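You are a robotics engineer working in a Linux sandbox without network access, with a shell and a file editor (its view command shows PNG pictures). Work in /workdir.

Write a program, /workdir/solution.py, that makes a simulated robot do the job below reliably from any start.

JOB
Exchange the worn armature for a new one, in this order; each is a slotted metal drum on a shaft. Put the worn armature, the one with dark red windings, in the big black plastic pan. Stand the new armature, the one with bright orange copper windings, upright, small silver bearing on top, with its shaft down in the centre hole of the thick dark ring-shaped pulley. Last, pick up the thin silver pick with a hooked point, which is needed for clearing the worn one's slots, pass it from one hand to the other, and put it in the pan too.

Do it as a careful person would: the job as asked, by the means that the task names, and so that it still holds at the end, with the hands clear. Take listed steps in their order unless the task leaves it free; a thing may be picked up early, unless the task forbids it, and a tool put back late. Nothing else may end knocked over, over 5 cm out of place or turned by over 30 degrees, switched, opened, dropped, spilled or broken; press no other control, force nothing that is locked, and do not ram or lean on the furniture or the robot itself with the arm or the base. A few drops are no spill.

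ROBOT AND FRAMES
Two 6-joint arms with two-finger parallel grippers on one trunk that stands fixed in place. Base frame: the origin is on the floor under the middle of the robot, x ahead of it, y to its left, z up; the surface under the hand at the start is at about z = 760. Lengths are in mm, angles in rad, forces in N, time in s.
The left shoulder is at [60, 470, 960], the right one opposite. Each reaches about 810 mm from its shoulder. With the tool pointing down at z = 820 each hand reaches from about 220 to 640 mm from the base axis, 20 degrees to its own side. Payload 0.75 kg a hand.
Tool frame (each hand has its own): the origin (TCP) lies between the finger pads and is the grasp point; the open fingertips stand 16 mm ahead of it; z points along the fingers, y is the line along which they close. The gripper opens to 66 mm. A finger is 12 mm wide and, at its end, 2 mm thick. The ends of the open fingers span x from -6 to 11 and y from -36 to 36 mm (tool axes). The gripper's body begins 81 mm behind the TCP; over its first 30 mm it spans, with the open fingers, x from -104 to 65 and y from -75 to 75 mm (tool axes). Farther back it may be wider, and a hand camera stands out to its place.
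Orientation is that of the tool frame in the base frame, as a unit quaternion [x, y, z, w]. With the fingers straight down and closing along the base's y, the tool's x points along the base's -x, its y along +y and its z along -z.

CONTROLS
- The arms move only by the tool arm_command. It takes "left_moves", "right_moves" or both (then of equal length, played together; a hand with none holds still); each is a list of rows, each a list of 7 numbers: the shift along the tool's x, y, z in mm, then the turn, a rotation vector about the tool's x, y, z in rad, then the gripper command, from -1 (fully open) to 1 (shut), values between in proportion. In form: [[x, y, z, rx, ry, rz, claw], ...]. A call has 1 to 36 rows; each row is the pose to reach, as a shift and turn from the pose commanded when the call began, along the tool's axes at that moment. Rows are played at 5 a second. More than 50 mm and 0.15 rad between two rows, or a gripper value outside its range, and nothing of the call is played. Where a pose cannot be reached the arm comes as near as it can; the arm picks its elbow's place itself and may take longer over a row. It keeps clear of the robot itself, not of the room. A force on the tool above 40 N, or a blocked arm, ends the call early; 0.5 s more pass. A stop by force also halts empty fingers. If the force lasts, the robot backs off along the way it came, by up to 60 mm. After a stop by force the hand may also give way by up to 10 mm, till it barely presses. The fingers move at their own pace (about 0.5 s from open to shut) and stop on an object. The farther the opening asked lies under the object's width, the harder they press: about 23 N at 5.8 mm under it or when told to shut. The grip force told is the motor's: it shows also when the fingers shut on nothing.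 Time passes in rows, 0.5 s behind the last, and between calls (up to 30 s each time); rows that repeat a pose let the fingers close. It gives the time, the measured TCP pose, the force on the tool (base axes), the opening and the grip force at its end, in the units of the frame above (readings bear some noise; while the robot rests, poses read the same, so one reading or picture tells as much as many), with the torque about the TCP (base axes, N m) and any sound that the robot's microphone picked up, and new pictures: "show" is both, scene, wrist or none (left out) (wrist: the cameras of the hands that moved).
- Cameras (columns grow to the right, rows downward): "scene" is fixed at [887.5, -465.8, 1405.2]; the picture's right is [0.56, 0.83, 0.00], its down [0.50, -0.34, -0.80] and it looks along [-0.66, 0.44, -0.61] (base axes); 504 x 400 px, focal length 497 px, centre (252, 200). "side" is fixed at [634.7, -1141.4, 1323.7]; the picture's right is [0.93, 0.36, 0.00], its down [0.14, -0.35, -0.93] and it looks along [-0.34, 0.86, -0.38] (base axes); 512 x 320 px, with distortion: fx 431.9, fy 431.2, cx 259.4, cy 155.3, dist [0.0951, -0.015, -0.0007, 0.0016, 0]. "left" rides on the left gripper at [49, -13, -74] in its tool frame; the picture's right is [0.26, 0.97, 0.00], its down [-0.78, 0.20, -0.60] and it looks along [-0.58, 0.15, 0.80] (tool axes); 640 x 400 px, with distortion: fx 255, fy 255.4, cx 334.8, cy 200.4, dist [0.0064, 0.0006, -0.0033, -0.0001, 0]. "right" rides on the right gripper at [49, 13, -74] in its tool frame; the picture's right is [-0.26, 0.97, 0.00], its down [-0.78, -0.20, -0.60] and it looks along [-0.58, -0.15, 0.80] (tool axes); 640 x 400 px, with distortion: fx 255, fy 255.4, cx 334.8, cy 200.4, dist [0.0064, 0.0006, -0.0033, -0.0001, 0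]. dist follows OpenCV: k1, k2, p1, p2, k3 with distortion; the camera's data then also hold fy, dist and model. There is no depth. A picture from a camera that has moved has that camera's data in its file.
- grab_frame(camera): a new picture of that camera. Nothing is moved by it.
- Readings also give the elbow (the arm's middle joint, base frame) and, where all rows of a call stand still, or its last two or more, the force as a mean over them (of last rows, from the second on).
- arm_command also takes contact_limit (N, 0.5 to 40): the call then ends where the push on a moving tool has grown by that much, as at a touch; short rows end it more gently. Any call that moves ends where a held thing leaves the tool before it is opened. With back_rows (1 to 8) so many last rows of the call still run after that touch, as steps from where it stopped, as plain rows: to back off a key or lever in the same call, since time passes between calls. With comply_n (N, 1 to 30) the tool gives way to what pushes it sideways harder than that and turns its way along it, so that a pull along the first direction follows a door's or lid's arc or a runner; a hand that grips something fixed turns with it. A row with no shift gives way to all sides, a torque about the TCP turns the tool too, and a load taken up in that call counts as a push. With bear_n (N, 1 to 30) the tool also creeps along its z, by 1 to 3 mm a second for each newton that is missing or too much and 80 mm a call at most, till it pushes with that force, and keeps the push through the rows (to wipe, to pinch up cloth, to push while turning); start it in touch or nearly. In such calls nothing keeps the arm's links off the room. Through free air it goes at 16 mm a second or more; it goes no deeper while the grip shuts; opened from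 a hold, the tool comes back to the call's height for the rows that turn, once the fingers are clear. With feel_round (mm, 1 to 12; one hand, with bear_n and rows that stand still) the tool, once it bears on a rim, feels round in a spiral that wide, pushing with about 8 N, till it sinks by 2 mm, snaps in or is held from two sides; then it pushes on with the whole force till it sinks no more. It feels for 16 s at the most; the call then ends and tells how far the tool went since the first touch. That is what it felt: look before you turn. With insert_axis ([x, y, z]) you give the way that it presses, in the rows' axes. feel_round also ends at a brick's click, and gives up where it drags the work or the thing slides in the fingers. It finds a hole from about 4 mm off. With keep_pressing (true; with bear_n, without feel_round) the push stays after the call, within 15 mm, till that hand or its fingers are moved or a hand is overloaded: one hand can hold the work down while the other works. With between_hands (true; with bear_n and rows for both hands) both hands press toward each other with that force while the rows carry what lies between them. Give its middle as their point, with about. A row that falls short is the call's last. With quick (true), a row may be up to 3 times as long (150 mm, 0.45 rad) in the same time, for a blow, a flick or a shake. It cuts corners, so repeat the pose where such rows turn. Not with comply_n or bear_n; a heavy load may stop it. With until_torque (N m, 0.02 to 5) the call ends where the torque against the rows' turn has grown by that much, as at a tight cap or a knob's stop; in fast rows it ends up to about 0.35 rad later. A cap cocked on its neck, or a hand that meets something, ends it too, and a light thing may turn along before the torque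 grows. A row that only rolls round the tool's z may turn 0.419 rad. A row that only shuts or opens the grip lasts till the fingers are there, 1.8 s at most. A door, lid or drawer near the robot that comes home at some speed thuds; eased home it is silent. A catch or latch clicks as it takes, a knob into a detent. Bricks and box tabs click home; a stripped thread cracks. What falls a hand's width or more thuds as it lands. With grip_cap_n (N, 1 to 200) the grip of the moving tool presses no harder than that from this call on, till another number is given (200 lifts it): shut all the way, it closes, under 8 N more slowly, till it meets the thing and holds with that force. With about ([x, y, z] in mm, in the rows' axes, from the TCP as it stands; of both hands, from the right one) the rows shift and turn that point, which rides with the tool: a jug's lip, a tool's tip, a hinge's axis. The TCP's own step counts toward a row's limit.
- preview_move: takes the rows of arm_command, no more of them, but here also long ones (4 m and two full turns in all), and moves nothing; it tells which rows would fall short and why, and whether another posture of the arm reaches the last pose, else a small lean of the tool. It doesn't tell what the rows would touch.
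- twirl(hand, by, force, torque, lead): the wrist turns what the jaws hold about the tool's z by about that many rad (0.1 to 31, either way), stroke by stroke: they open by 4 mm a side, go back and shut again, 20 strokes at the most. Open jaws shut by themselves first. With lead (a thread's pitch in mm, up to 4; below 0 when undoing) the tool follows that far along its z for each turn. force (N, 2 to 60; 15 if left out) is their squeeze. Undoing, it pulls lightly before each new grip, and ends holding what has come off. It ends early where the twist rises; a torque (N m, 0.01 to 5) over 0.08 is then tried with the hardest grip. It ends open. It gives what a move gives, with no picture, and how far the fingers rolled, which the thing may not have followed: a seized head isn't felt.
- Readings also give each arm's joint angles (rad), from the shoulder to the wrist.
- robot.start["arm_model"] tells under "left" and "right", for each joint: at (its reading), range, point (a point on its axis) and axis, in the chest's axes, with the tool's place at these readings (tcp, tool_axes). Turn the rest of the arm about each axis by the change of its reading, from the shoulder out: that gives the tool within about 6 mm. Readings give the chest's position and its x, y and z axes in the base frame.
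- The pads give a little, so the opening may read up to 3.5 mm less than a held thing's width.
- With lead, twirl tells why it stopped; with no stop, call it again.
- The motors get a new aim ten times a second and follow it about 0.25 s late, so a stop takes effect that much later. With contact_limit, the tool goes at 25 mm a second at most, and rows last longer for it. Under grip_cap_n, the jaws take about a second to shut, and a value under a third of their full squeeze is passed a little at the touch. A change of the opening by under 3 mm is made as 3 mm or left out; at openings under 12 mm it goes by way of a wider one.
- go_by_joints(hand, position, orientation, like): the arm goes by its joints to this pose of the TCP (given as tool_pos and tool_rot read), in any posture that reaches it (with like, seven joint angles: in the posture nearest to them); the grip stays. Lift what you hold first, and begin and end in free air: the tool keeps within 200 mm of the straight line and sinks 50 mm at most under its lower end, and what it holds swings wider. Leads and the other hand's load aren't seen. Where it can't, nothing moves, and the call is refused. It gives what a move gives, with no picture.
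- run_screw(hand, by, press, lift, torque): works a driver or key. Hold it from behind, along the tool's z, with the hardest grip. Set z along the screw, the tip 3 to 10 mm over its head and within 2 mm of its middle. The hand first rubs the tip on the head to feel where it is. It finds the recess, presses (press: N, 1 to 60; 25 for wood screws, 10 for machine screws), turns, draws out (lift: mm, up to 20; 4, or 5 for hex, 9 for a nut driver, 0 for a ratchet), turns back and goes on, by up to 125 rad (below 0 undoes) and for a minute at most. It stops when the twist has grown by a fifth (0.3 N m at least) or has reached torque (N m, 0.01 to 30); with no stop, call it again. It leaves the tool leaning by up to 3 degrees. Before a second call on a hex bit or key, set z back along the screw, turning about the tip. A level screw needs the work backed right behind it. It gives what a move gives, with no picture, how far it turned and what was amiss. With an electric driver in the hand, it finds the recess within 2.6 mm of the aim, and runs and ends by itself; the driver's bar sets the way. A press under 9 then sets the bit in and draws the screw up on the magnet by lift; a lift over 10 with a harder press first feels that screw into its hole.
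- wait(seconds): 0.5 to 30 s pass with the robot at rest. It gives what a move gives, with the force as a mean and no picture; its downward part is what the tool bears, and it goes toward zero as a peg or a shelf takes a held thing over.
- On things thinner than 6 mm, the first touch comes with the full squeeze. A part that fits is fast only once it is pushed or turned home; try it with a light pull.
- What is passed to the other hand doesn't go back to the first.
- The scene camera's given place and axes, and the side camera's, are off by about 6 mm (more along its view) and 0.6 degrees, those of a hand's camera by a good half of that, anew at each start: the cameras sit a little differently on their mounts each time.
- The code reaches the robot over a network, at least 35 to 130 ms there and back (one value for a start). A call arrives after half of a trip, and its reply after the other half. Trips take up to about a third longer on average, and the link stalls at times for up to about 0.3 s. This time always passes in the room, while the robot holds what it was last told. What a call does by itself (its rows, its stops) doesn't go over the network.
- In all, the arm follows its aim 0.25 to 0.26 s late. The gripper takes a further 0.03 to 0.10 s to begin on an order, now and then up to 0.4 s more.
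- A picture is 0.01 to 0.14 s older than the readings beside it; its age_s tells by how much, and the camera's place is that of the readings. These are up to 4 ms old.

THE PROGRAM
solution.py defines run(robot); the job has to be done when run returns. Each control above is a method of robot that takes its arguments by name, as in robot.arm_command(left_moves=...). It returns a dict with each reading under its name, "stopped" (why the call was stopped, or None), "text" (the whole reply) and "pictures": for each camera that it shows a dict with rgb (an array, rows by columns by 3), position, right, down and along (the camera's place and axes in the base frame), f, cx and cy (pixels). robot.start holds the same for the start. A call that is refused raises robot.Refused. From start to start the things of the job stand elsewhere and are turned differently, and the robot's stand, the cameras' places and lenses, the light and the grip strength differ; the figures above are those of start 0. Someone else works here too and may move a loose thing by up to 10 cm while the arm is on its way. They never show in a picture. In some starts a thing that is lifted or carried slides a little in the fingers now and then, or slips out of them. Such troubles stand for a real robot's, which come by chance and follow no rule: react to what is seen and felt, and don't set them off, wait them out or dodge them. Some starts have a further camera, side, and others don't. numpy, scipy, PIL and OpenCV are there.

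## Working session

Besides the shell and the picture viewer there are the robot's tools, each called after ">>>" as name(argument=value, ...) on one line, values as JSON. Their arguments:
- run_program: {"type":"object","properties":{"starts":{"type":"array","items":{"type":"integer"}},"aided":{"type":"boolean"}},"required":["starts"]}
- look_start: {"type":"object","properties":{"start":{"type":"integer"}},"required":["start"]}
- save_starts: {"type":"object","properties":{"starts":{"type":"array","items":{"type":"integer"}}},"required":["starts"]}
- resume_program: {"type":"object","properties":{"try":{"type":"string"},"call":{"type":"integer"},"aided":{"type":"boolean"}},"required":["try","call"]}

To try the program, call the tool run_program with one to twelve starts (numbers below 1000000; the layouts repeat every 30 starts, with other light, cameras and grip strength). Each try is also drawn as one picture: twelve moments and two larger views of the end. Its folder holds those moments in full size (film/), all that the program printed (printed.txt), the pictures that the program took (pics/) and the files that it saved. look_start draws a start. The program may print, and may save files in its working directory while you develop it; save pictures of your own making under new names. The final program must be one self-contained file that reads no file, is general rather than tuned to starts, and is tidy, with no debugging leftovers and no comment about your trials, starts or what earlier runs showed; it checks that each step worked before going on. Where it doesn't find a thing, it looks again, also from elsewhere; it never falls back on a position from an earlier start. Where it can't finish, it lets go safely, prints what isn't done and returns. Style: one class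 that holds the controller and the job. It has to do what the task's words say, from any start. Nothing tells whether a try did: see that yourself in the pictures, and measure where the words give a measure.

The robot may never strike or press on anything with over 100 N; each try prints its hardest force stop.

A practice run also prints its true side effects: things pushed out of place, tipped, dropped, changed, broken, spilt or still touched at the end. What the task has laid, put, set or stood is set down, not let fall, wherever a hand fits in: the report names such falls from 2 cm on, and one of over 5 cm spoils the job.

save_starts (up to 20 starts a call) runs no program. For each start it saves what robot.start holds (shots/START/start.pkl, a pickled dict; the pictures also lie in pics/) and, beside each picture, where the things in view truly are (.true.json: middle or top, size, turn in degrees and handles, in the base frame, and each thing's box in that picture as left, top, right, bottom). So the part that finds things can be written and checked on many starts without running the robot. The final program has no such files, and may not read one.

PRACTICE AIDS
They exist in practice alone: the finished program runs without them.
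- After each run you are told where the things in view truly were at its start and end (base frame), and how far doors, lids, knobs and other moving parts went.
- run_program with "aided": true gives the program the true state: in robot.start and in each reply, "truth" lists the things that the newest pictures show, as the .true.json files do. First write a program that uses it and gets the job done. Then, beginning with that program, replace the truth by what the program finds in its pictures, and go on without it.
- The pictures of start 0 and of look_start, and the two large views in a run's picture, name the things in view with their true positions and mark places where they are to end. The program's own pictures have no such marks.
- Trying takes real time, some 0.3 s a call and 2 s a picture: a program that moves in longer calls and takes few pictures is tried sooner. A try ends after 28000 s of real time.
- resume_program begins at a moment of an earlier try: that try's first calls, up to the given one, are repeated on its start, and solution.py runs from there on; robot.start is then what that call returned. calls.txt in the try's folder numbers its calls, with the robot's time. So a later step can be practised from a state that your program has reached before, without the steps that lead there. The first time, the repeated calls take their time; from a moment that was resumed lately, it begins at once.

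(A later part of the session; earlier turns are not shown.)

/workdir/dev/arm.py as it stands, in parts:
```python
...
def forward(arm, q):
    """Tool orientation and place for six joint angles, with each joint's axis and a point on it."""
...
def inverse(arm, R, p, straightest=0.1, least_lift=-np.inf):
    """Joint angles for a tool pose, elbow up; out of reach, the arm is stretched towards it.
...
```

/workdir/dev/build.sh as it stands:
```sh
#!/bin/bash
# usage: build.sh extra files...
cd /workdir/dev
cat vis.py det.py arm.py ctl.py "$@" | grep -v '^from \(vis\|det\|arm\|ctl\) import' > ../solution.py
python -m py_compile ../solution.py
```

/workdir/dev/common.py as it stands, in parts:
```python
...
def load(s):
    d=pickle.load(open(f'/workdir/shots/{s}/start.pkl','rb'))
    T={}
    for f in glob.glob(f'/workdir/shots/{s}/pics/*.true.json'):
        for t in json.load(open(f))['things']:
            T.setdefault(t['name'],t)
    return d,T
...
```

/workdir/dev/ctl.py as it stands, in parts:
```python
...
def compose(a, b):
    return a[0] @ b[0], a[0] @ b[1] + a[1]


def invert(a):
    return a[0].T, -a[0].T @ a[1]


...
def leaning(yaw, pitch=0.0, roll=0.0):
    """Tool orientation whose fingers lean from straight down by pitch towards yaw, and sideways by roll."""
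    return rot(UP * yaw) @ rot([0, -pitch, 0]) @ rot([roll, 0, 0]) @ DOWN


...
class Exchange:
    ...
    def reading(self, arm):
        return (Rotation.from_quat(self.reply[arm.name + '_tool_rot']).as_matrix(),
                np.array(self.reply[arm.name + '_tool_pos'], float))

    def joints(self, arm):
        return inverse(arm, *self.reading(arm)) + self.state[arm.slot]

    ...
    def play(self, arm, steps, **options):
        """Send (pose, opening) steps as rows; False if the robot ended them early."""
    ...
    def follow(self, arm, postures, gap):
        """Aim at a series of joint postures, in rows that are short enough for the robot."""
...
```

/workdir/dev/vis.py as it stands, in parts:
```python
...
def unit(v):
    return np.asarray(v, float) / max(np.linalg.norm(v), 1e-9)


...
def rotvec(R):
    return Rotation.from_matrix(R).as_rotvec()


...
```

```bash
cd /workdir/dev && cat job.py; cat final.py; cat x_first.py; cat x_events.py
```

```text
    def approach(self, arm, name, hold, stages, gap):
        """Close in on a hold, looking again at each stage; False if the thing is no longer where it was."""
        for distance in stages:
            before, goal = self.things[name], backed(compose(self.things[name], hold), distance)
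            if distance == stages[0]:
                self.travel(arm, goal, gap=gap)
            else:
                self.settle(arm, goal)
            hidden = distance == stages[-1]
            if not (self.spot(arm, name) or hidden) or displaced(before, self.things[name]):
                print(f'The {LABELS[name]} is no longer where it was.')
                self.move(arm, backed(self.pose(arm), 30))
                return False
        return True

    # Armatures

    def plan_hold(self, arm, name):
        """Cost and choice of an end of the armature to pinch, with the tool's pose in the armature's frame."""
        thing, holds, options = self.things[name], [], []
        if tilt_of(thing[0]) < 0.35:
            for pitch in NECK_PITCHES:
                later = min(self.seat_cost(arm, pitch), 5) if name == 'new' else 0
                for spin in heading(thing[1] - arm.shoulder) + np.arange(-1.5, 1.6, 0.25):
                    holds.append((later + (pitch - 0.15) ** 2, NECK, pinch(NECK, spin, pitch)))
        else:
            for end, extra in ((NECK, 0), (STUB, 3 if name == 'new' else 0.3)):
                pitches = np.linspace(-end.slant, end.slant, 37)
                for spin, turn, pitch in product((0, np.pi), np.arange(-0.6, 0.61, 0.2), pitches):
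                    hold = pinch(end, spin + turn, pitch, 3.5 * abs(np.sin(pitch)))
                    lean, tight = tilt_of(-thing[0] @ hold[0]), max(abs(pitch) + 0.3 - end.slant, 0)
                    if lean < 1:
                        holds.append((extra + 3 * tight + 3 * turn ** 2 + 2 * lean ** 2, end, hold))
        for cost, end, hold in holds:
            pose = compose(thing, hold)
            cost += self.strain(arm, self.hoisted(name, end, pose[0], 60))
            if cost < np.inf:
                cost += self.hand_cost(arm, pose, end.gap, [name]) + self.hand_cost(arm, backed(pose, 75), end.gap)
                options.append((cost, (end, hold)))
        return cheapest(options)

    def hoisted(self, name, end, R, height):
        """Tool pose at which an armature hangs by this end at some height over where it rests."""
        floor = outline(name, self.things[name])[:, 2].min()
        return R, np.r_[self.middle(name)[:2], floor + end.length + height] - R @ PINCH

    def measure_held(self, arm):
        """Update how the armature hangs in the hand; False if it has left the fingers or cannot be made out."""
        cam, model, spread = self.own_view(arm), MODELS[arm.held], (3, 1.5, 3, 0.03, 0.1, 0.03)
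        fits = [fit(cam, model, *arm.grasp, spread)]
        if fits[0].support < 0.46 or evidence(fits[0]) < 70:
            slides = (0, 0), (-4, 0), (4, 0), (0, 6), (0, 12), (0, 19)
            for angle, (across, down) in product(np.arange(-1.7, 1.71, 0.1), slides):
                R = rot(SIDEWAYS * (angle + np.pi))
                guess = compose((R, PINCH + R @ [across, 0, -down]), invert(arm.end.frame))
                fits.append(fit(cam, model, *guess, spread, (5, 3, 2, 2, 1.5)))
        best = max(fits, key=evidence)
        if evidence(best) > 18:
            R, p = compose((best.R, best.p), arm.end.frame)
            arm.grasp = compose(squared((swing(UP, R[:, 2] * [1, 0.5, 1]), p)), invert(arm.end.frame))
        else:
            self.reply = self.robot.wait(seconds=0.5)
        return self.holding(arm) and evidence(best) > 18

    def take_armature(self, arm, name):
        """Pick up an armature so that it hangs from the fingers; a lying one swings upright in a light grip."""
        _, plan = self.plan_hold(arm, name)
        if plan is None:
            raise RuntimeError(f'the {LABELS[name]} lies where no hand can take it')
        end, hold = plan
        if not self.approach(arm, name, hold, (80, 35, 0), end.gap):
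            return False
        self.settle(arm, compose(self.things[name], hold))
        self.grip(arm, end.width + 10, end.width + 4, end.width, 0, 0)
        if abs(self.opening(arm) - end.width) > 6:
            self.let_go(arm, max(end.gap, self.opening(arm) + 14))
            return False
        lying, lifted = tilt_of(self.things[name][0]) > 0.35, self.hoisted(name, end, self.pose(arm)[0], 25)
        arm.held, arm.end, arm.grasp = name, end, compose(invert(self.pose(arm)), self.things.pop(name))
        if lying:
            self.squeeze(arm, LOOSE)
        self.move(arm, lifted, speed=10)
        if lying:
            self.squeeze(arm, FIRM)
        return self.holding(arm) and self.measure_held(arm)

    def fetch(self, name, usual):
        """Take an armature with the hand that suits it best; that hand, or None if it did not work."""
        def cost(arm):
            excess = max(lever(arm, self.middle(name)) + 30 - LIFT_REACH, 0)
            return self.plan_hold(arm, name)[0] + (excess / 20) ** 2 + 2.5 * (arm is not usual)

        arm = min(self.arms, key=cost)
        if arm is not usual:
            self.survey(arm, name)
            self.locate(arm, name)
        return arm if self.take_armature(arm, name) else None

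    def bring_over(self, arm, name, plan, height):
        """Carry the held thing over its planned place, following the pan or pulley if that has been moved."""
        _, poses = plan()
        if not poses or not self.carry(arm, raised(poses[0], height)):
            return None
        if self.shifted(name) and not self.overloaded(arm):
            self.locate(arm, name)
        if not self.holding(arm) or (arm.held in ARMATURES and not self.measure_held(arm)):
            return None
        _, poses = plan()
        return poses if poses and self.carry(arm, raised(poses[0], height)) else None

    def plan_laying(self, arm, places, tilt, later=lambda pose: 0):
        """Cost and tool poses that set the hanging armature down and tip it over; last, the armature's own pose."""
        tilts, options, here = np.linspace(0.28, tilt, 5), [], self.pose(arm)
        points = outline(arm.held, invert(arm.end.frame))
        heights = np.array([-(points @ rot(SIDEWAYS * t)[2]).min() for t in tilts])
        runs = cumulative_trapezoid(heights, tilts, initial=0)
        runs += (arm.end.length - 55) * np.sin(tilt) - runs[-1]
        hang = squared(compose(arm.grasp, arm.end.frame))
        least_lift = self.joints(arm)[1] if self.overloaded(arm) else -np.inf
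        for place, yaw, side in product(places, np.arange(24) * np.pi / 12, (1, -1)):
            frame = rot(UP * yaw)
            track = place + np.outer(side * runs, frame[:, 0]) + np.outer(heights, UP)
            ends = [(frame @ rot(SIDEWAYS * side * tilts[k]), track[k]) for k in (0, -1)]
            R = ends[0][0] @ hang[0].T
            if -R[:, 2] @ ends[1][0][:, 2] < np.cos(arm.end.slant):
                continue
            poses = [(R, point - R @ hang[1]) for point in track]
            cost = self.strain(arm, raised(poses[0], 80)) + 0.3 * tilt_of(-R) ** 2
            cost += np.linalg.norm(rotvec(here[0].T @ R)) / 5 + np.linalg.norm((poses[0][1] - here[1])[:2]) / 250
            cost += 100 * max(least_lift - inverse(arm, *raised(poses[0], 60))[1], 0)
            options.append((cost, poses, [compose(end, invert(arm.end.frame)) for end in ends]))
        best = np.inf, None
        for cost, poses, (first, last) in sorted(options, key=lambda option: option[0]):
            if cost >= best[0]:
                break
            room = min(self.clearance(outline(arm.held, pose)) for pose in (first, last))
            cost += (max(16 - room, 0) / 5) ** 2
            cost += self.hand_cost(arm, poses[0], 26) + self.hand_cost(arm, poses[-1], 44)
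            if room > 0 and cost < best[0]:
                best = cheapest([best, (cost + later(laid(*last)), [*poses, laid(*last)])])
        return best

    def lay_armature(self, arm, plan):
        *poses, resting_pose = plan
        self.touch_down(arm, poses[0], 0.02)
        if self.holding(arm):
            self.move(arm, *poses[1:-1], raised(poses[-1], -3), speed=10, touching=True)
            arm.grasp = compose(invert(poses[-1]), resting_pose)
            self.let_go(arm, arm.end.gap)

    def put_aside(self, arm):
        """Lay what a hand holds on the bench, so that it is easy to take again."""
        def retake(pose):
            holds = [compose(pose, pinch(NECK, spin, pitch)) for spin, pitch in ((0, 1.15), (np.pi, -1.15))]
            return min(self.hand_cost(taker, hold, 44) + self.strain(taker, raised(hold, 90)) for hold in holds)

        taker = self.right if arm.held == 'worn' else self.other(arm) if self.overloaded(arm) else arm
        if arm.held == 'pick':
            near = [place for place in self.bench_places() if lever(self.left, place) < 580]
            _, plan = self.plan_pick_place(arm, near)
        else:
            _, plan = self.plan_laying(arm, self.bench_places(), np.pi / 2 if arm.end is STUB else NECK.rest, retake)
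        if plan and self.carry(arm, raised(plan[0], 30)):
            (self.lay_pick if arm.held == 'pick' else self.lay_armature)(arm, plan)
        elif self.holding(arm):
            drop = outline(arm.held, compose(self.pose(arm), arm.grasp))[:, 2].min() - BENCH
            self.touch_down(arm, raised(self.pose(arm), -drop), 0.012)
            self.let_go(arm, 44)

    def worn_binned(self):
        self.locate(self.right, 'pan')
        self.locate(self.right, 'worn')
        return self.in_pan(self.middle('worn'))

    def bin_worn(self):
        def plan():
            R, p = self.things['pan']
            places = [np.r_[p[:2] + R[:2, 0] * x, PAN_FLOOR] for x in (-45, -30, 30, 45)]
            return self.plan_laying(arm, places, arm.end.rest)

        arm = self.right
        if self.fetch('worn', arm) is arm and (poses := self.bring_over(arm, 'pan', plan, 82)):
            self.lay_armature(arm, poses)

    def plan_seat(self, arm, grasp, slants=(0, -0.1, 0.1, -0.2, 0.2)):
        """Cost and tool pose that put the new armature's shaft in the pulley's hole."""
        place, options = self.things['pulley'][1] + UP * HOLE, []
        for slant, turn in product(slants, np.arange(-1.2, 1.3, 0.15)):
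            R = rot(UP * (heading(place - arm.shoulder) + turn)) @ rot(SIDEWAYS * slant)
            tool = compose((R, place - R[:, 2] * SHAFT), invert(squared(grasp)))
            cost = self.hand_cost(arm, tool, 44) + self.strain(arm, raised(tool, 60)) + 30 * slant ** 2
            options.append((cost, [tool]))
        return cheapest(options)

    def seat_cost(self, arm, pitch):
        """The cost of reaching the pulley with the fingers at this pitch to the armature's axis."""
        return self.plan_seat(arm, invert(pinch(NECK, 0, pitch)), (0,))[0]

    def rehang(self, arm):
        """Tip the hand until the armature, swinging in the pinch, sits at an angle that suits the pulley."""
        least, wanted = cheapest([(self.seat_cost(arm, pitch) + (pitch - 0.15) ** 2, pitch) for pitch in NECK_PITCHES])
        for beyond in (0.4, 0.6):
            if wanted is None or self.plan_seat(arm, arm.grasp)[0] < least + 1.5:
                break
            pitch = wanted + beyond * np.sign(wanted - pitch_of(arm.grasp[0][:, 2]))
            R, p = self.pose(arm)
            turned_to = [leaning(heading(p - arm.shoulder) + turn, pitch) for turn in np.arange(-1.2, 1.3, 0.3)]
            poses = [(Q, p + (R - Q) @ PINCH) for Q in turned_to]
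            _, pose = cheapest([(self.hand_cost(arm, pose, 26) + np.linalg.norm(rotvec(R.T @ pose[0])) / 2, pose)
                                for pose in poses])
            if pose is None:
                break
            self.move(arm, pose, speed=18)
            self.squeeze(arm, LOOSE)
            self.squeeze(arm, FIRM)
            if not (self.holding(arm) and self.measure_held(arm)):
                return False
        return True

    def seat_pose(self, arm, R):
        """The tool pose with this orientation at which the held armature's shaft is down in the pulley's hole."""
        return R, self.things['pulley'][1] + UP * HOLE - R @ (arm.grasp[1] + SHAFT * arm.grasp[0][:, 2])

    def lower_into_pulley(self, arm, R):
        """Lower the shaft into the hole; False, with the armature lifted again, if it meets something on the way."""
        def height():
            return self.pose(arm)[1][2] - goal[1][2]

        self.settle(arm, raised(self.seat_pose(arm, R), 52))
        if not (self.holding(arm) and self.measure_held(arm)):
            return False
        goal = self.seat_pose(arm, R)
        self.settle(arm, raised(goal, 44))
        self.move(arm, raised(goal, 17), speed=6, touching=True)
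        if (stalled := height()) > 26:
            self.move(arm, raised(goal, 7), speed=6, touching=True)
            if height() > min(stalled - 6.5, 26):
                self.move(arm, raised(goal, 55), speed=12)
                return False
        self.touch_down(arm, goal, 0.013)
        return self.holding(arm)

    def new_seated(self):
        cam = self.locate(self.left, 'new')
        R, p = self.things['new']
        if tilt_of(R) > 0.2 or p[2] > BENCH + 20:
            return False
        blank(cam, MODELS['new'], R, p, 0)
        around = (render(cam, MODELS['pulley'], R, p) > 0) & (cam.free > 0)
        return around.any() and np.maximum(cam.looks['black'], cam.looks['plate'])[around].mean() > 0.55

    def seat_new(self):
        def plan():
            R, p = self.pose(arm)
            below = self.seat_pose(arm, R)
            if tilt_of(R @ arm.grasp[0]) < 0.22 and np.linalg.norm((below[1] - p)[:2]) < 25:
                return 0, [below]
            return self.plan_seat(arm, arm.grasp)

        if self.pulley_tried:
            self.look_again(self.left, 'pulley')
        arm = self.fetch('new', self.left)
        if not (arm and arm.end is NECK and self.rehang(arm)):
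            return
        self.pulley_tried = True
        for _ in range(3):
            poses = self.bring_over(arm, 'pulley', plan, 72)
            if poses and self.lower_into_pulley(arm, poses[0][0]):
                self.let_go(arm, 44)
            if not (poses and self.holding(arm)) or self.overloaded(arm):
                return
            self.locate(arm, 'pulley')
            if not self.holding(arm):
                return

    # The pick

    def plan_pinch(self, arm):
        """Cost and tool pose, in the pick's frame, that take one end of its handle and leave the other free."""
        tips, options = np.vstack([part[:4] for part, _ in fingers(9)]) - [3, 0, 16], []
        ends = (0, 14), (np.pi, -14)
        for (yaw, along), pitch, roll in product(ends, np.arange(-0.6, 0.65, 0.1), np.arange(-0.42, 0.43, 0.07)):
            R = leaning(yaw, pitch, roll)
            hold = R, [along, 0, 0] + R @ [-3, 0, (-3.5 - (tips @ R[2]).min()) / R[2, 2] - 16]
            pose = compose(self.things['pick'], hold)
            cost = self.hand_cost(arm, pose, 22, ['pick']) + self.hand_cost(arm, backed(pose, 70), 22)
            options.append((cost + 2 * pitch ** 2 + 8 * roll ** 2, hold))
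        return cheapest(options)

    def take_pick(self, arm):
        _, hold = self.plan_pinch(arm)
        if hold is None:
            raise RuntimeError('the pick lies where the hand cannot take it')
        if not self.approach(arm, 'pick', hold, (80, 25), 26):
            return False
        self.touch_down(arm, compose(self.things['pick'], hold), 0.012, 17)
        self.ease(arm)
        self.grip(arm, 9, 0, 0)
        if not 1.5 < self.opening(arm) < 10:
            self.let_go(arm, 26)
            return False
        arm.held, arm.grasp = 'pick', invert(hold)
        del self.things['pick']
        self.move(arm, backed(self.pose(arm), 50), speed=14)
        return self.holding(arm)

    def offered(self, giver):
        """Frame, in the giver's tool frame, of the free part of the pick's handle."""
        R, p = giver.grasp
        along = R[:, 0] * np.sign(R[0, 0])
        across = np.cross(along, SIDEWAYS)
        return np.c_[along, np.cross(across, along), across], p + along * max(14, 21 - (p - PINCH) @ along)

    def plan_meeting(self, giver, taker):
        """Cost and choice of the giver's pose, with the pick level, and the taker's pose in the offered frame."""
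        options = []
        for inset, y, z, lean in product((125, 90, 55), (-60, 0, 60), (900, 930, 960, 990), (1.0, 1.15, 1.3)):
            place, Q = (leaning(0, 0, -lean), np.array([self.front + inset, y, z])), leaning(0, 0, 1.85 - lean)
            give, take = compose(place, invert(self.offered(giver))), (Q, place[1] - Q @ [3, 0, 7])
            cost = (z - 900) / 200 + (125 - inset) / 90 + (lean - 1.15) ** 2 + self.hand_cost(giver, give, 8)
            cost += self.hand_cost(taker, take, 30) + self.strain(taker, backed(take, 70))
            options.append((cost, (give, compose(invert(place), take))))
        return cheapest(options)

    def measure_offered(self, giver, taker):
        """Update how the pick sits in the giver's fingers from the taker's picture."""
        cam, (R, p) = self.view(taker), self.pose(giver)
        cam.R, cam.p = cam.R @ R, (cam.p - p) @ R
        blank(cam, fingers(self.opening(giver)), np.eye(3), np.zeros(3), 4)
        fits = []
        for angle, along, deep in product(np.arange(-0.4, 0.41, 0.1), range(-16, 17, 4), (-3, 0, 3)):
            Q, q = pivoted(giver.grasp, angle)
            fits.append(fit(cam, PICK, Q, q + Q[:, 0] * along + UP * deep, (4, 1.5, 3, 0.02, 0.08, 0.03), (4, 2, 1.5)))
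        best = max(fits, key=lambda found: evidence(found, 0.3))
        if best.support > 0.42 and len(best.found) > 40:
            giver.grasp = best.R, best.p

    def pass_pick(self, giver, taker):
        def take():
            return compose(compose(self.pose(giver), self.offered(giver)), hold)

        _, plan = self.plan_meeting(giver, taker)
        if plan is None:
            return False
        give, hold = plan
        self.travel(giver, give, 930)
        if self.holding(giver):
            self.travel(taker, backed(take(), 70), 1000, gap=30)
        if self.holding(giver):
            self.settle(taker, backed(take(), 30))
            self.measure_offered(giver, taker)
            self.settle(taker, backed(take(), 22))
            self.settle(taker, take())
            self.grip(taker, 18, 9, 0, 0)
            self.passed = 1.5 < self.opening(taker) < 10
            if self.passed:
                taker.held, taker.grasp = 'pick', compose(invert(take()), compose(self.pose(giver), giver.grasp))
                giver.held = None
            self.let_go(*((giver, 26) if self.passed else (taker, 30)))
        self.park(giver if self.passed else taker)
        return self.passed

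    def plan_pick_place(self, arm, places):
        """Cost and tool pose that lay the pick level, with its middle on one of these places."""
        along = arm.grasp[0][:, 0] * np.sign(arm.grasp[0][0, 0])
        rod, here, options = outline('pick', arm.grasp), self.pose(arm), []
        for place, yaw in product(places, np.arange(-6, 7) * np.pi / 12):
            R = leaning(yaw, np.clip(-np.arctan2(along[2], along[0]), -0.6, 0.6))
            lowest = (np.vstack([rod + UP * 3.5, FINGER[:2]]) @ R[2]).min()
            pose = R, np.r_[(place - R @ rod.mean(axis=0))[:2], place[2] - lowest]
            room = self.clearance(np.vstack([rod @ R.T + pose[1] + UP * height for height in range(0, 70, 12)]))
            if room > 4:
                cost = (max(25 - room, 0) / 12) ** 2 + np.linalg.norm((pose[1] - here[1])[:2]) / 400
                options.append((cost + self.hand_cost(arm, pose, 20), [pose]))
        return cheapest(options)

    def lay_pick(self, arm, plan):
        self.touch_down(arm, plan[0], 0.012)
        if self.holding(arm):
            self.let_go(arm, 18)

    def pick_binned(self):
        if not self.passed or self.holding(self.right):
            return False
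        R, p = self.things['pan']
        for place, yaw in ((self.middle('pick'), 0), (p, 0.7), (p, -0.7)):
            if self.in_pan(place, 60):
                cam = self.look_at(self.right, place, 260, yaw)
                self.spot(self.right, 'worn', cam)
                blank(cam, MODELS['worn'], *self.things['worn'])
                cam.free &= render(cam, [(rounded(187, 127, 22, PAN_FLOOR - BENCH), 'black')], R, p)
                if find_pick(cam, p[:2] - 100, p[:2] + 100, in_pan=True)[0] > 0.52:
                    return True
        return False

    def bin_pick(self):
        def plan():
            R, p = self.things['pan']
            grid = level_grid([-75, -45], [75, 45], 15, PAN_FLOOR - BENCH).reshape(-1, 3)
            return self.plan_pick_place(self.right, grid @ R.T + p)

        arm = self.right if self.passed else self.left
        self.locate(arm, 'pick')
        if self.plan_pinch(arm)[1] is None:
            arm = self.other(arm)
            self.locate(arm, 'pick')
        if self.take_pick(arm) and arm is self.left:
            for _ in range(2):
                if self.pass_pick(self.left, self.right) or not self.holding(self.left):
                    break
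        if self.passed and self.holding(self.right) and (poses := self.bring_over(self.right, 'pan', plan, 85)):
            self.lay_pick(self.right, poses)

    # The job

    def achieve(self, done, attempt):
        """Try a step until a fresh look shows it done; a hand that is left holding something lays it down."""
        for _ in range(8):
            if done():
                return
            attempt()
            self.empty_hands()
        if not done():
            raise RuntimeError('it did not work in eight attempts')

    def empty_hands(self):
        for arm in self.arms:
            if self.holding(arm):
                self.put_aside(arm)

    def run(self):
        left_to_do = ['putting the worn armature in the pan', 'standing the new armature in the pulley',
                      'passing the pick from hand to hand and putting it in the pan']
        try:
            self.overview('worn', 'new', 'pulley', 'pan')
            for arm in self.arms:
                self.calibrate_camera(arm)
            self.survey(self.right, 'worn')
            self.front, self.back = self.marks.get('pulley', self.things['pulley'])[1][0] + BARE_STRIP
            self.overview('pick')
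            self.achieve(self.worn_binned, self.bin_worn)
            del left_to_do[0]
            self.survey(self.left, 'new')
            self.achieve(self.new_seated, self.seat_new)
            del left_to_do[0]
            self.achieve(self.pick_binned, self.bin_pick)
            left_to_do = ['making sure that both armatures are still in their places']
            self.achieve(self.worn_binned, self.bin_worn)
            self.achieve(self.new_seated, self.seat_new)
            print('Done.')
        except Exception as trouble:
            print(f'Stopped: {trouble}. Not done: {"; ".join(left_to_do)}.')
        try:
            self.empty_hands()
            for arm in self.arms:
                self.park(arm)
        except Exception as trouble:
            print(f'The hands could not be cleared: {trouble}')


def run(robot):
    Exchange(robot).run()
def experiment(s):
    for arm in s.arms:
        print(arm.name,s.reply[arm.name+'_joint angles'],s.reply[arm.name+'_tool_pos'])
        s.bend_elbow(arm); print(' ->',s.reply[arm.name+'_joint angles'],s.reply[arm.name+'_tool_pos'],s.reply['t'],s.reply['text'].split('\n')[-1][:200])
        s.calibrate_camera(arm); print(' ->',s.reply[arm.name+'_joint angles'],s.reply[arm.name+'_tool_pos'])
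        for k in range(2):
            s.move(arm,(leaning(0),np.array([360-40*k,arm.side*(450+50*k),960+30*k]))); print('   ',s.reply[arm.name+'_tool_pos'])
        break
_P=Probe
class Probe(_P):
    fired=None
    def once(s,key):
        s.fired=s.fired or set()
        if key in s.fired: return False
        s.fired.add(key); s.log('EVENT',key); return True
    def measure_offered(s,g,t):
        if s.rng.random()<2 and s.once('left loses pick'):
            s.grip(g,20,20); s.grip(g,0,0)
        return super().measure_offered(g,t)
    def bring_over(s,arm,name,plan,height):
        if arm.held=='pick' and s.once('right loses pick'):
            R,p=s.pose(arm); s.move(arm,(R,p+[s.rng.uniform(0,50),-s.rng.uniform(0,90),0])); s.grip(arm,20,20); s.grip(arm,0,0)
        if name=='pulley' and s.mode==0 and s.once('pulley pushed'):
            r=s.right; P=s.things['pulley'][1]; a=s.rng.uniform(-2.0,-1.0) if s.rng.random()<0.5 else s.rng.uniform(2.2,3.6)
            d=np.array([np.cos(a),np.sin(a),0]); tool=leaning(heading(P-r.shoulder),0.35)
            f=P-d*72+UP*22
            s.travel(r,(tool,f-tool@PINCH),gap=0); s.move(r,(tool,f+d*80-tool@PINCH),speed=14); s.move(r,(tool,f+d*70+UP*120-tool@PINCH)); s.park(r)
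        return super().bring_over(arm,name,plan,height)
    def lower_into_pulley(s,arm,R):
        if s.mode==1 and s.once('wrong hole'):
            a=s.rng.uniform(0,6.28); Q,P=s.things['pulley']; s.things['pulley']=Q,P+28*np.array([np.cos(a),np.sin(a),0])
        return super().lower_into_pulley(arm,R)
def experiment(s):
    s.rng=np.random.default_rng(int(abs(s.reply['left_tool_pos'][0])*10)); s.mode=int(s.rng.integers(2)); s.run()
```

```bash
cd /workdir/dev && cat probe.py; cat ed.py; cat dig3.py; ls /workdir; ls /workdir/runs 2>/dev/null | tail -20
```

```text
import pickle as _pk
_fit_log=[]; _last=[None]
class Probe(Exchange):
    def __init__(s, robot):
        s.out=open('trace.txt','w'); s.truth={}; s.n=0; s.k=0
        s.note(robot.start)
        class R:
            start=robot.start; Refused=robot.Refused
            def __getattr__(_,name):
                def call(**kw):
                    s.n+=1; r=getattr(robot,name)(**kw); s.note(r); s.raw=r
                    if r.get('stopped') or 'out of reach' in r['text']: s.log('STOP',name,str(r.get('stopped') or r['text'].split('\n')[-1])[:100])
                    return r
                return call
        super().__init__(R())
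    def note(s,r):
        for t in r.get('truth') or []: s.truth[t['name']]=t
    def log(s,*a):
        with np.printoptions(precision=1,suppress=True,linewidth=200):
            print('[%d t%.0f]'%(s.n,s.reply['t']),*[('%.2f'%x if isinstance(x,float) else x) for x in a],file=s.out,flush=True)
    def tr(s,name):
        t=s.truth.get({'worn':'armature','new':'new armature','pulley':'pulley','pan':'drain pan','pick':'hook pick'}[name])
        return 'true %s tilt %s yaw %s'%(np.int32(t['centre']),t['tilt'],t['yaw']) if t else ''
    def move(s,arm,*g,**k):
        q0=s.joints(arm); ok=super().move(arm,*g,**k); R,p=s.pose(arm)
        lag=(inverse(arm,*arm.aim)-inverse(arm,*s.reading(arm)))*1e3
        _,_,ax,pt=forward(arm,s.joints(arm))
        with open('lags.txt','a') as f: print(arm.name,arm.held,int(ok),*inverse(arm,*s.reading(arm)),*lag,*s.reply[arm.name+'_ft_force'],*s.reply[arm.name+'_ft_torque'],file=f)
        s.log(' move',arm.name[0],np.int32(g[-1][1]),'err',p-g[-1][1],'%.1f'%np.degrees(np.linalg.norm(rotvec(R@g[-1][0].T))),'F',np.int32(s.reply[arm.name+'_ft_force']),'gap',s.opening(arm),'bend',float(s.joints(arm)[2]),'' if ok else 'HALTED')
        return ok
    def grip(s,arm,*g,**k):
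        ok=super().grip(arm,*g,**k); s.log(' grip',arm.name[0],np.int32(g),'F',np.int32(s.reply[arm.name+'_ft_force']),'gap',s.opening(arm),s.reply[arm.name+'_grasp_force'],'' if ok else 'HALTED'); return ok
    def squeeze(s,arm,f):
        super().squeeze(arm,f); s.log(' squeeze',f,'gap',s.opening(arm),s.reply[arm.name+'_grasp_force'])
    def own_view(s,arm):
        c=super().own_view(arm); s.cam=c; pic=dict(s.raw['pictures'][arm.name]); pic['rgb']=cv2.imencode('.png',pic['rgb'])[1]; W=compose(s.pose(arm),arm.mount)
        _pk.dump(dict(pic=pic,R=W[0].T,p=W[1],free=np.packbits(c.free),things=s.things,truth=s.truth,tool=s.pose(arm),mount=arm.mount,held=arm.held,grasp=getattr(arm,'grasp',None),gap=s.opening(arm),
            other=[(s.pose(a),s.opening(a),getattr(a,'grasp',None)) for a in (s.left,s.right) if a is not arm][0]),open('cam%03d.pkl'%s.n,'wb'))
        return c
    def shot(s,cam,name,pose,text=''):
        im=cam.rgb.copy()
        if pose is not None:
            if name=='pick':
                for a,b in (([25.5,0,0],[-25.5,0,0]),([-25.5,-5,0],[-25.5,5,0]),([-50,0,0],[-56,0,0])): cv2.line(im,*[tuple(np.int32(project(cam,pose[0]@x+pose[1])+.5)) for x in (a,b)],(0,255,255))
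            else: im[cv2.Canny(render(cam,MODELS[name] if isinstance(name,str) else name,*pose)*25,5,5)>0]=(0,255,255)
        cv2.putText(im,'%d %s'%(s.n,text),(3,im.shape[0]-8),0,0.8,(255,255,0),2)
        s.k+=1; cv2.imwrite('shot%03d.jpg'%s.k,im[...,::-1])
    def spot(s,arm,name,cam=None):
        _fit_log.clear(); cam=cam or s.view(arm); ok=super().spot(arm,name,cam); t=s.things.get(name)
        s.log('spot#%d'%(s.k+1),arm.name[0],name,ok,t and s.middle(name),t and 'tilt %d az %d'%(np.degrees(tilt_of(t[0])),np.degrees(heading(t[0][:,0] if tilt_of(t[0])<0.3 else t[0][:,2]))),' '.join(_fit_log),s.tr(name),'off',np.degrees(s.state[arm.slot]))
        s.shot(cam,name,t,'%s %s'%(name,ok)); return ok
    def measure_held(s,arm):
        _fit_log.clear(); _sup.clear(); nm=arm.held; ok=super().measure_held(arm); _fit_log.append('s%.2f>%.2f'%(_sup[0],max(_sup))); R,p=compose(arm.grasp,arm.end.frame); ax=R[:,2]; W=compose(s.pose(arm),arm.grasp)
        s.log('HELD#%d'%(s.k+1),ok,'neck',p,'pitch %.0f roll %.1f'%(np.degrees(np.arctan2(-ax[0],-ax[2])),np.degrees(np.arcsin(ax[1]))),'c',W[1]+55*W[0][:,2],'tilt %.0f'%np.degrees(tilt_of(W[0])),' '.join(_fit_log),s.tr(nm))
        s.shot(s.cam,nm,arm.grasp,'held %s'%ok); return ok
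    def measure_offered(s,g,t):
        _sup.clear(); b=g.grasp; super().measure_offered(g,t); s.log('OFFER#%d'%(s.k+1),g.grasp[1]-b[1],np.degrees(rotvec(g.grasp[0]@b[0].T)),'s%.2f'%max(_sup),g.grasp is not b); s.shot(s.cam,PICK,g.grasp,'offer')
    def shifted(s,name):
        _sup.clear(); _fit_log.clear(); r=super().shifted(name); s.log('NOTE shifted' if r else 'unshifted',name,'s%.2f'%_sup[0] if _sup else '',*_fit_log,s.tr(name)); return r
    def pick_binned(s):
        _fit_log.clear(); r=super().pick_binned()
        if s.passed: s.log('pick_binned#%d'%(s.k+1),r,*_fit_log,s.tr('pick')); s.shot(s.cam,'pick',_last[0],'binned %s'%r)
        return r
def _wrap(name):
    f=getattr(Exchange,name)
    def g(s,*a,**k):
        s.log('>>',name,*[x.name if hasattr(x,'name') else x for x in a if isinstance(x,str) or hasattr(x,'name')]); r=f(s,*a,**k)
        if isinstance(r,(bool,np.bool_)): s.log('<<',name,('yes' if r else 'no') if name in ('worn_binned','new_seated') else r)
        return r
    setattr(Probe,name,g)
for _n in [n for n in vars(Exchange) if n.split('_')[0] in ('bin','seat','take','pass','lay','carry','touch','let','overview','survey','locate','put','rehang','draw','lower','worn','new','bring') and n not in ('new_arm','seat_cost','seat_pose')]: _wrap(_n)
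_refine,_find_pick=refine,find_pick
def refine(*a,**k):
    f=_refine(*a,**k); _fit_log.append('(s%.2f w%.2f)'%(f.support,f.worth) if f else '(-)'); return f
def find_pick(*a,**k):
    f=_find_pick(*a,**k); _last[0]=f[1]; _fit_log.append('(%.2f)'%f[0]); return f
_sup=[]; _fit=fit
def fit(*a,**k):
    f=_fit(*a,**k); _sup.append(f.support); return f
_follow=follow_pick
def follow_pick(*a,**k):
    f=_follow(*a,**k); _fit_log.append('(f%.2f)'%f[0]); return f
def run(robot):
    p=Probe(robot)
    try: globals().get('experiment',Probe.run)(p)
    except Exception as e:
        import traceback; p.log(traceback.format_exc()); print('CRASH',repr(e))
def edit(f, *pairs):
    s=open(f).read()
    for a,b in pairs:
        assert s.count(a)==1,(f,a,s.count(a))
        s=s.replace(a,b)
    open(f,'w').write(s)
"""short digest: only events"""
import sys,glob,re
import numpy as np
for run in sorted(glob.glob('/workdir/runs/'+sys.argv[1]+'*')):
    L=open(run+'/trace.txt').read().split('\n'); ctx=''; out=[]; n={}
    for l in L:
        if '>>' in l:
            ctx=l.split('>>')[1].strip(); k=ctx.split()[0]; n[k]=n.get(k,0)+1
        t=re.sub(r'\s+',' ',l.split(' off [')[0])
        if 'STOP' in l or 'Error' in l or 'NOTE' in l or ('<<' in l and 'False' in l and 'pick_binned' not in l) or ('False' in l and 'spot' in l and not ctx.startswith(('survey','let_go'))) or (('HELD' in l or 'OFFER' in l or 'pick_binned#' in l) and 'False' in l):
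            out.append('   '+ctx[:16].ljust(17)+t[:135])
    print(run.split('start')[1],{k:v for k,v in n.items() if k in('bin_worn','seat_new','bin_pick','put_aside','pass_pick','lower_into_pulley') and (v>1 or k=='put_aside')}); print(*out,sep='\n',end='\n' if out else '')
__pycache__
dev
pics
runs
shots
solution.py
start0
view
032_start305
033_start305
034_start305
035_start305
036_start305
037_start305
038_start305
038_start332
038_start335
038_start338
038_start339
038_start342
038_start350
038_start351
038_start356
038_start365
039_start332
040_start332
042_start332
042_start35
```

```bash
cd /workdir/runs/042_start332 && cat printed.txt | head -30; cat calls.txt | head -20; cat trace.txt | head -20; cat ../042_start35/printed.txt | head
```

```text
left [1.007, 0.995, 0.0, 0.169, 0.0, 2.016, 1.007] [354.9, 3.3, 992.1]
 -> [1.007, 1.045, 0.0, 0.033, 0.0, 2.169, 1.007] [344.5, 19.6, 1001.9] 1.9 chest axes: [[1.0, 0.0, 0.0], [0.0, 1.0, 0.0], [0.0, 0.0, 1.0]]
 -> [-0.353, -0.262, 0.0, 2.164, 0.007, 1.227, 0.136] [310.0, 560.5, 967.7]
    [359.3, 453.1, 956.8]
    [320.0, 499.1, 988.7]
1 1.9 s go_by_joints
2 2.8 s go_by_joints
3 9.9 s arm_command
4 12.1 s go_by_joints
5 17.1 s arm_command
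6 17.2 s grab_frame
7 19.5 s arm_command
8 21.1 s arm_command
[3 t3] STOP arm_command stopped in row 30 (left hand): the arm was blocked; the commanded pose is now the measured one
[3 t10]  move l [310 560 960] err [ 275.9 -107.9   -0.4] 14.2 F [-12   0  -3] gap 66.00 bend 0.19 HALTED
[5 t17]  move l [310 560 960] err [-0.   0.5  7.7] 1.0 F [13  3  3] gap 66.00 bend 1.97 
[7 t20]  move l [360 450 960] err [-0.7  3.1 -3.2] 0.6 F [-12   1  -3] gap 66.00 bend 1.87 
[8 t21]  move l [320 500 990] err [ 0.  -0.9 -1.3] 0.3 F [14  0  1] gap 66.00 bend 1.92 
left [1.14, 0.881, 0.0, 0.344, 0.002, 1.93, 1.138] [288.8, -28.8, 1007.2]
 -> [1.14, 0.447, 0.0, 1.187, 0.002, 1.571, 1.136] [256.3, 42.7, 986.7] 1.8 chest axes: [[1.0, 0.0, 0.0], [0.0, 1.0, 0.0], [0.0, 0.0, 1.0]]
 -> [-0.377, -0.232, 0.0, 2.182, 0.052, 1.208, 0.098] [309.9, 558.5, 955.4]
    [359.4, 449.8, 957.8]
    [321.7, 500.1, 989.6]
```

```bash
cd /workdir && python - <<'E'
import pickle,glob,numpy as np
rows=[]
for f in sorted(glob.glob('shots/*/start.pkl'),key=lambda f:int(f.split('/')[1])):
    s=pickle.load(open(f,'rb')); n=int(f.split('/')[1])
    rows.append((n,n%30,s['left_joint angles'][3],s['right_joint angles'][3],s['left_tool_pos'],s['right_tool_pos']))
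for r in rows:
    if min(r[2],r[3])<0.8: print(r)
print(len(rows))
print(s['arm_model']['left']['range'] if 'range' in s['arm_model']['left'] else s['arm_model']['left'])
E
```

```text
(5, 5, 0.6, 1.511, [289.4, -15.3, 1007.3], [393.3, -424.7, 1100.1])
(9, 9, 0.421, 1.566, [353.8, 9.5, 1006.2], [399.8, -323.5, 1046.0])
(11, 11, 0.775, 1.644, [352.3, 36.2, 1007.2], [311.6, -279.4, 1085.1])
(12, 12, 0.625, 1.492, [289.3, 28.0, 1076.1], [314.6, -275.7, 1120.3])
(26, 26, 0.707, 1.484, [289.7, -6.1, 1006.9], [438.4, -395.8, 1050.9])
(32, 2, 0.703, 1.51, [353.1, 29.7, 1006.7], [413.2, -394.5, 1074.2])
(35, 5, 0.344, 1.583, [288.8, -28.8, 1007.2], [428.6, -394.5, 1032.0])
(39, 9, 0.764, 1.487, [287.2, 40.1, 1075.3], [325.8, -313.5, 1131.7])
(332, 2, 0.169, 1.431, [354.9, 3.3, 992.1], [440.4, -404.0, 1065.3])
41
[[-3.05433, 3.05433], [-1.81514, 1.22173], [0.0, 0.0], [0.03491, 3.10669], [-3.05433, 3.05433], [-1.8326, 2.19911], [-3.05433, 3.05433]]
```

```bash
cd /workdir/dev && cat > x_first.py <<'E'
def experiment(s):
    arm=s.left
    def show(tag): print(tag,s.reply['left_joint angles'],s.reply['left_tool_pos'],s.reply['t'],s.reply['stopped'])
    show('start')
    R,p=s.reading(arm)
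    goal=(leaning(0.5),np.array([310,400,1000.0]))
    q=inverse(arm,*goal); print(q)
    s.reply=s.robot.go_by_joints(hand='left',position=goal[1].tolist(),orientation=Rotation.from_matrix(goal[0]).as_quat().tolist(),like=[0.2,0.0,0,1.9,0,1.3,0.5])
    show('gbj'); print(s.reply['text'][:600])
E
./build.sh job.py probe.py x_first.py
```

```text
(no output)
```

>>> run_program(starts=[332], aided=true)

```text
start 332: the program ran to its end; ended at 3 s after 1 calls; force stops 0; side effects: none; picture: runs/043_start332/film.png
truly, at the start (base frame, mm): armature middle [438.0, -172.0, 815.0], turned 28.0 degrees; drain pan middle [374.0, -364.0, 789.0], turned -12.0 degrees; new armature middle [337.0, 91.0, 815.0], turned 83.0 degrees; pulley bore top [470.0, -50.0, 763.0], turned -90.0 degrees; hook pick middle [331.0, -94.0, 764.0], turned -139.0 degrees; new armature bearing middle [337.0, 91.0, 859.0], turned to 0.0 degrees (shut 0.0, open 360.0); armature bearing middle [438.0, -172.0, 859.0], turned to -0.0 degrees (shut 0.0, open 360.0); slot wedge middle [422.0, -142.0, 814.0], turned 28.0 degrees; slot wedge middle [432.0, -138.0, 814.0], turned 28.0 degrees; slot wedge middle [413.0, -148.0, 814.0], turned 28.0 degrees; pulley middle [470.0, -50.0, 778.0], turned -90.0 degrees; pulley bearing middle [470.0, -50.0, 781.0], turned to -0.0 degrees (shut 0.0, open 360.0); slot wedge middle [407.0, -157.0, 814.0], turned 28.0 degrees; scorched slot wedge middle [404.0, -178.0, 829.0], turned 28.0 degrees; scorched slot wedge middle [423.0, -203.0, 829.0], turned 28.0 degrees; slot wedge middle [444.0, -206.0, 814.0], turned 28.0 degrees
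truly, at the end (base frame, mm): armature middle [438.0, -172.0, 815.0], turned 28.0 degrees; drain pan middle [374.0, -364.0, 789.0], turned -12.0 degrees; new armature middle [337.0, 91.0, 815.0], turned 83.0 degrees; pulley bore top [470.0, -50.0, 763.0], turned -90.0 degrees; hook pick middle [331.0, -94.0, 764.0], turned -139.0 degrees; compressor shaft middle [626.0, 104.0, 878.0], turned to -0.0 degrees (shut 0.0, open 360.0); armature bearing middle [438.0, -172.0, 859.0], turned to -0.0 degrees (shut 0.0, open 360.0); scorched slot wedge middle [423.0, -203.0, 829.0], turned 28.0 degrees; compressor middle [630.0, 111.0, 820.0], turned -90.0 degrees; slot wedge middle [444.0, -206.0, 814.0], turned 28.0 degrees; scorched slot wedge middle [404.0, -178.0, 829.0], turned 28.0 degrees; new armature bearing middle [337.0, 91.0, 859.0], turned to 0.0 degrees (shut 0.0, open 360.0); slot wedge middle [407.0, -157.0, 814.0], turned 28.0 degrees; slot wedge middle [413.0, -148.0, 814.0], turned 28.0 degrees; slot wedge middle [422.0, -142.0, 814.0], turned 28.0 degrees; slot wedge middle [432.0, -138.0, 814.0], turned 28.0 degrees
truly, parts that move: new armature bearing turns from 0 (shut) to 360 (open) degrees: 0 at the start, 0 to 0 on the way, 0 at the end; armature bearing turns from 0 (shut) to 360 (open) degrees: -0 at the start, -0 to -0 on the way, -0 at the end; pulley bearing turns from 0 (shut) to 360 (open) degrees: -0 at the start, -0 to -0 on the way, -0 at the end; compressor shaft turns from 0 (shut) to 360 (open) degrees: -0 at the start, -0 to -0 on the way, -0 at the end
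start [1.007, 0.995, 0.0, 0.169, 0.0, 2.016, 1.007] [354.9, 3.3, 992.1] 0.0 None
[-0.27306184 -0.10972101  1.89674709  0.          1.35456658 -0.77306184]
gbj [0.361, 0.97, 0.0, 0.017, 0.0, 2.218, 0.815] [545.4, 286.6, 1046.3] 3.0 None
t: 3.0
left_tool_pos: [545.4, 286.6, 1046.3]
left_tool_rot: [-0.225, 0.974, 0.018, -0.026]
left_ft_force: [-12.7, 3.9, -7.2]
left_ft_torque: [0.2, 0.32, 0.09]
left_finger_gap: 66.0
left_grasp_force: 0.1
left_joint angles: [0.361, 0.97, 0.0, 0.017, 0.0, 2.218, 0.815]
left_elbow: [323.1, 371.0, 1080.0]
right_tool_pos: [440.5, -404.0, 1065.4]
right_tool_rot: [-0.001, 1.0, -0.001, -0.006]
right_ft_force: [-3.1, -0.4, -2.8]
right_ft_torque: [0.08, -0.23, 0.01]
right_finger_gap: 66.0
right_grasp_force: 0.1
right_joint angles: [0.171, 0.099, 0.0, 1.429, 0.002, 1.625, 0.169]
right_elbow: [148.1, -455.
```

```bash
cd /workdir/dev && cat > x_first.py <<'E'
def experiment(s):
    arm=s.left
    def show(tag): print(tag,s.reply['left_joint angles'],s.reply['left_tool_pos'],s.reply['t'],s.reply['stopped'],'oor' if 'out of reach' in s.reply['text'] else '',np.round(s.joints(arm),2))
    show('start')
    q=s.joints(arm)
    s.follow(arm,[q+[0,0,0,0,0.45,0]],66); show('tip')
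    s.follow(arm,[q+[0,-0.4,0.8,0,-0.4,0]],66); show('fold')
    for k in range(3):
        # try to get on the wrong branch
        q=np.array([0.9,1.02,0.1,0,2.0,0.9]); R,p=forward(arm,q)[:2]; d=unit(p-R[:,2]*arm.links[2]-arm.shoulder)
        s.follow(arm,[q],66); show(' straight')
        s.play(arm,[((R,p+d*6),66)]*2); 
        R2,p2=forward(arm,q+[0,0,0,0,-0.14,0])[:2]; R3,p3=forward(arm,q+[0,0,0,0,-0.28,0])[:2]
        s.play(arm,[((R2,p2+d*3),66),((R3,p3-d*2),66),((R3,p3-d*2),66)]); show(' wrong?')
        q=s.joints(arm)
        s.follow(arm,[q+[0,0,0,0,2.45-q[4],0]],66); show(' tip')
        s.follow(arm,[q+[0,-0.4,0.8,0,-0.4,0]],66); show(' fold')
E
./build.sh job.py probe.py x_first.py
```

```text
(no output)
```

>>> run_program(starts=[332])

```text
start 332: the program ran to its end; ended at 8 s after 4 calls; force stops 0; side effects: none; picture: runs/044_start332/film.png
truly, at the start (base frame, mm): armature middle [438.0, -172.0, 815.0], turned 28.0 degrees; drain pan middle [374.0, -364.0, 789.0], turned -12.0 degrees; new armature middle [337.0, 91.0, 815.0], turned 83.0 degrees; pulley bore top [470.0, -50.0, 763.0], turned -90.0 degrees; hook pick middle [331.0, -94.0, 764.0], turned -139.0 degrees; new armature bearing middle [337.0, 91.0, 859.0], turned to 0.0 degrees (shut 0.0, open 360.0); armature bearing middle [438.0, -172.0, 859.0], turned to -0.0 degrees (shut 0.0, open 360.0); slot wedge middle [422.0, -142.0, 814.0], turned 28.0 degrees; slot wedge middle [432.0, -138.0, 814.0], turned 28.0 degrees; slot wedge middle [413.0, -148.0, 814.0], turned 28.0 degrees; pulley middle [470.0, -50.0, 778.0], turned -90.0 degrees; pulley bearing middle [470.0, -50.0, 781.0], turned to -0.0 degrees (shut 0.0, open 360.0); slot wedge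 middle [407.0, -157.0, 814.0], turned 28.0 degrees; scorched slot wedge middle [404.0, -178.0, 829.0], turned 28.0 degrees; scorched slot wedge middle [423.0, -203.0, 829.0], turned 28.0 degrees; slot wedge middle [444.0, -206.0, 814.0], turned 28.0 degrees
truly, at the end (base frame, mm): armature middle [438.0, -172.0, 815.0], turned 28.0 degrees; drain pan middle [374.0, -364.0, 789.0], turned -12.0 degrees; new armature middle [337.0, 91.0, 815.0], turned 83.0 degrees; pulley bore top [470.0, -50.0, 763.0], turned -90.0 degrees; hook pick middle [331.0, -94.0, 764.0], turned -139.0 degrees; new armature bearing middle [337.0, 91.0, 859.0], turned to 0.0 degrees (shut 0.0, open 360.0); armature bearing middle [438.0, -172.0, 859.0], turned to -0.0 degrees (shut 0.0, open 360.0); slot wedge middle [422.0, -142.0, 814.0], turned 28.0 degrees; pulley middle [470.0, -50.0, 778.0], turned -90.0 degrees; slot wedge middle [432.0, -138.0, 814.0], turned 28.0 degrees; slot wedge middle [413.0, -148.0, 814.0], turned 28.0 degrees; pulley bearing middle [470.0, -50.0, 781.0], turned to -0.0 degrees (shut 0.0, open 360.0); slot wedge middle [407.0, -157.0, 814.0], turned 28.0 degrees; scorched slot wedge middle [404.0, -178.0, 829.0], turned 28.0 degrees; scorched slot wedge middle [423.0, -203.0, 829.0], turned 28.0 degrees; slot wedge middle [444.0, -206.0, 814.0], turned 28.0 degrees
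truly, parts that move: new armature bearing turns from 0 (shut) to 360 (open) degrees: 0 at the start, 0 to 0 on the way, 0 at the end; armature bearing turns from 0 (shut) to 360 (open) degrees: -0 at the start, -0 to -0 on the way, -0 at the end; pulley bearing turns from 0 (shut) to 360 (open) degrees: -0 at the start, -0 to -0 on the way, -0 at the end
start [1.007, 0.995, 0.0, 0.169, 0.0, 2.016, 1.007] [354.9, 3.3, 992.1] 0.0 None  [-1.01  1.13  0.1   0.    1.95 -1.01]
tip [1.007, 1.007, 0.0, 0.148, 0.0, 2.082, 1.007] [348.9, 12.7, 992.6] 1.1 None oor [-1.01  1.13  0.1   0.    2.01 -1.01]
fold [1.007, 1.054, 0.0, 0.033, 0.0, 2.166, 1.007] [345.1, 18.7, 997.2] 2.5 None  [-1.01  1.09  0.16 -0.    2.   -1.01]
 straight [1.007, 1.058, 0.0, 0.028, 0.0, 2.166, 1.007] [345.2, 18.5, 997.1] 7.6 stopped in row 19 (left hand): the arm was blocked; the commanded pose is now the measured one  [-1.01  1.08  0.18  0.    1.99 -1.01]
CRASH Refused('row 1 steps farther than a row can; nothing moved')
```

```bash
cd /workdir/dev && cat > x_first.py <<'E'
def experiment(s):
    arm=s.left
    def show(tag): print(tag,s.reply['left_joint angles'],s.reply['left_tool_pos'],s.reply['t'],s.reply['stopped'],s.reply['text'].split('chest axes')[1][60:300])
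    q=s.joints(arm); R,p=s.reading(arm); d=unit(p-R[:,2]*arm.links[2]-arm.shoulder); print(arm.links,d,forward(arm,q)[1]-p)
    def rows(poses):
        out=[]
        for P in poses:
            A,b=compose(invert(arm.aim),P); out.append([*map(float,b),*map(float,rotvec(A)),-1.0])
        return out
    F=lambda dq,r=0:(forward(arm,q+dq)[0],forward(arm,q+dq)[1]+d*r)
    fold=[F(np.array([0,-0.4,0.8,0,-0.4,0])*k) for k in (0.4,0.7,1)]
    first=True
    for r in (0,3,8,20):
        for name,T in (('none',[]),('elbow',[F(np.array([0,0,0.12,0,0,0]),r)]),('elbow0',[F(np.array([0,0,0.12,0,0,0]),0)]),('up',[F(np.array([0,-0.06,0,0,0,0]),0)]),('down',[F(np.array([0,0.06,0,0,0,0]),0)]),('wrist-',[F(np.array([0,0,0,0,-0.14,0]),0)])):
            t=s.robot.preview_move(left_moves=rows([(R,p+d*r)]*2+T+fold))['text']
            print(r,name,t[:400] if first else t[:150]); first=False
E
./build.sh job.py probe.py x_first.py
```

```text
(no output)
```

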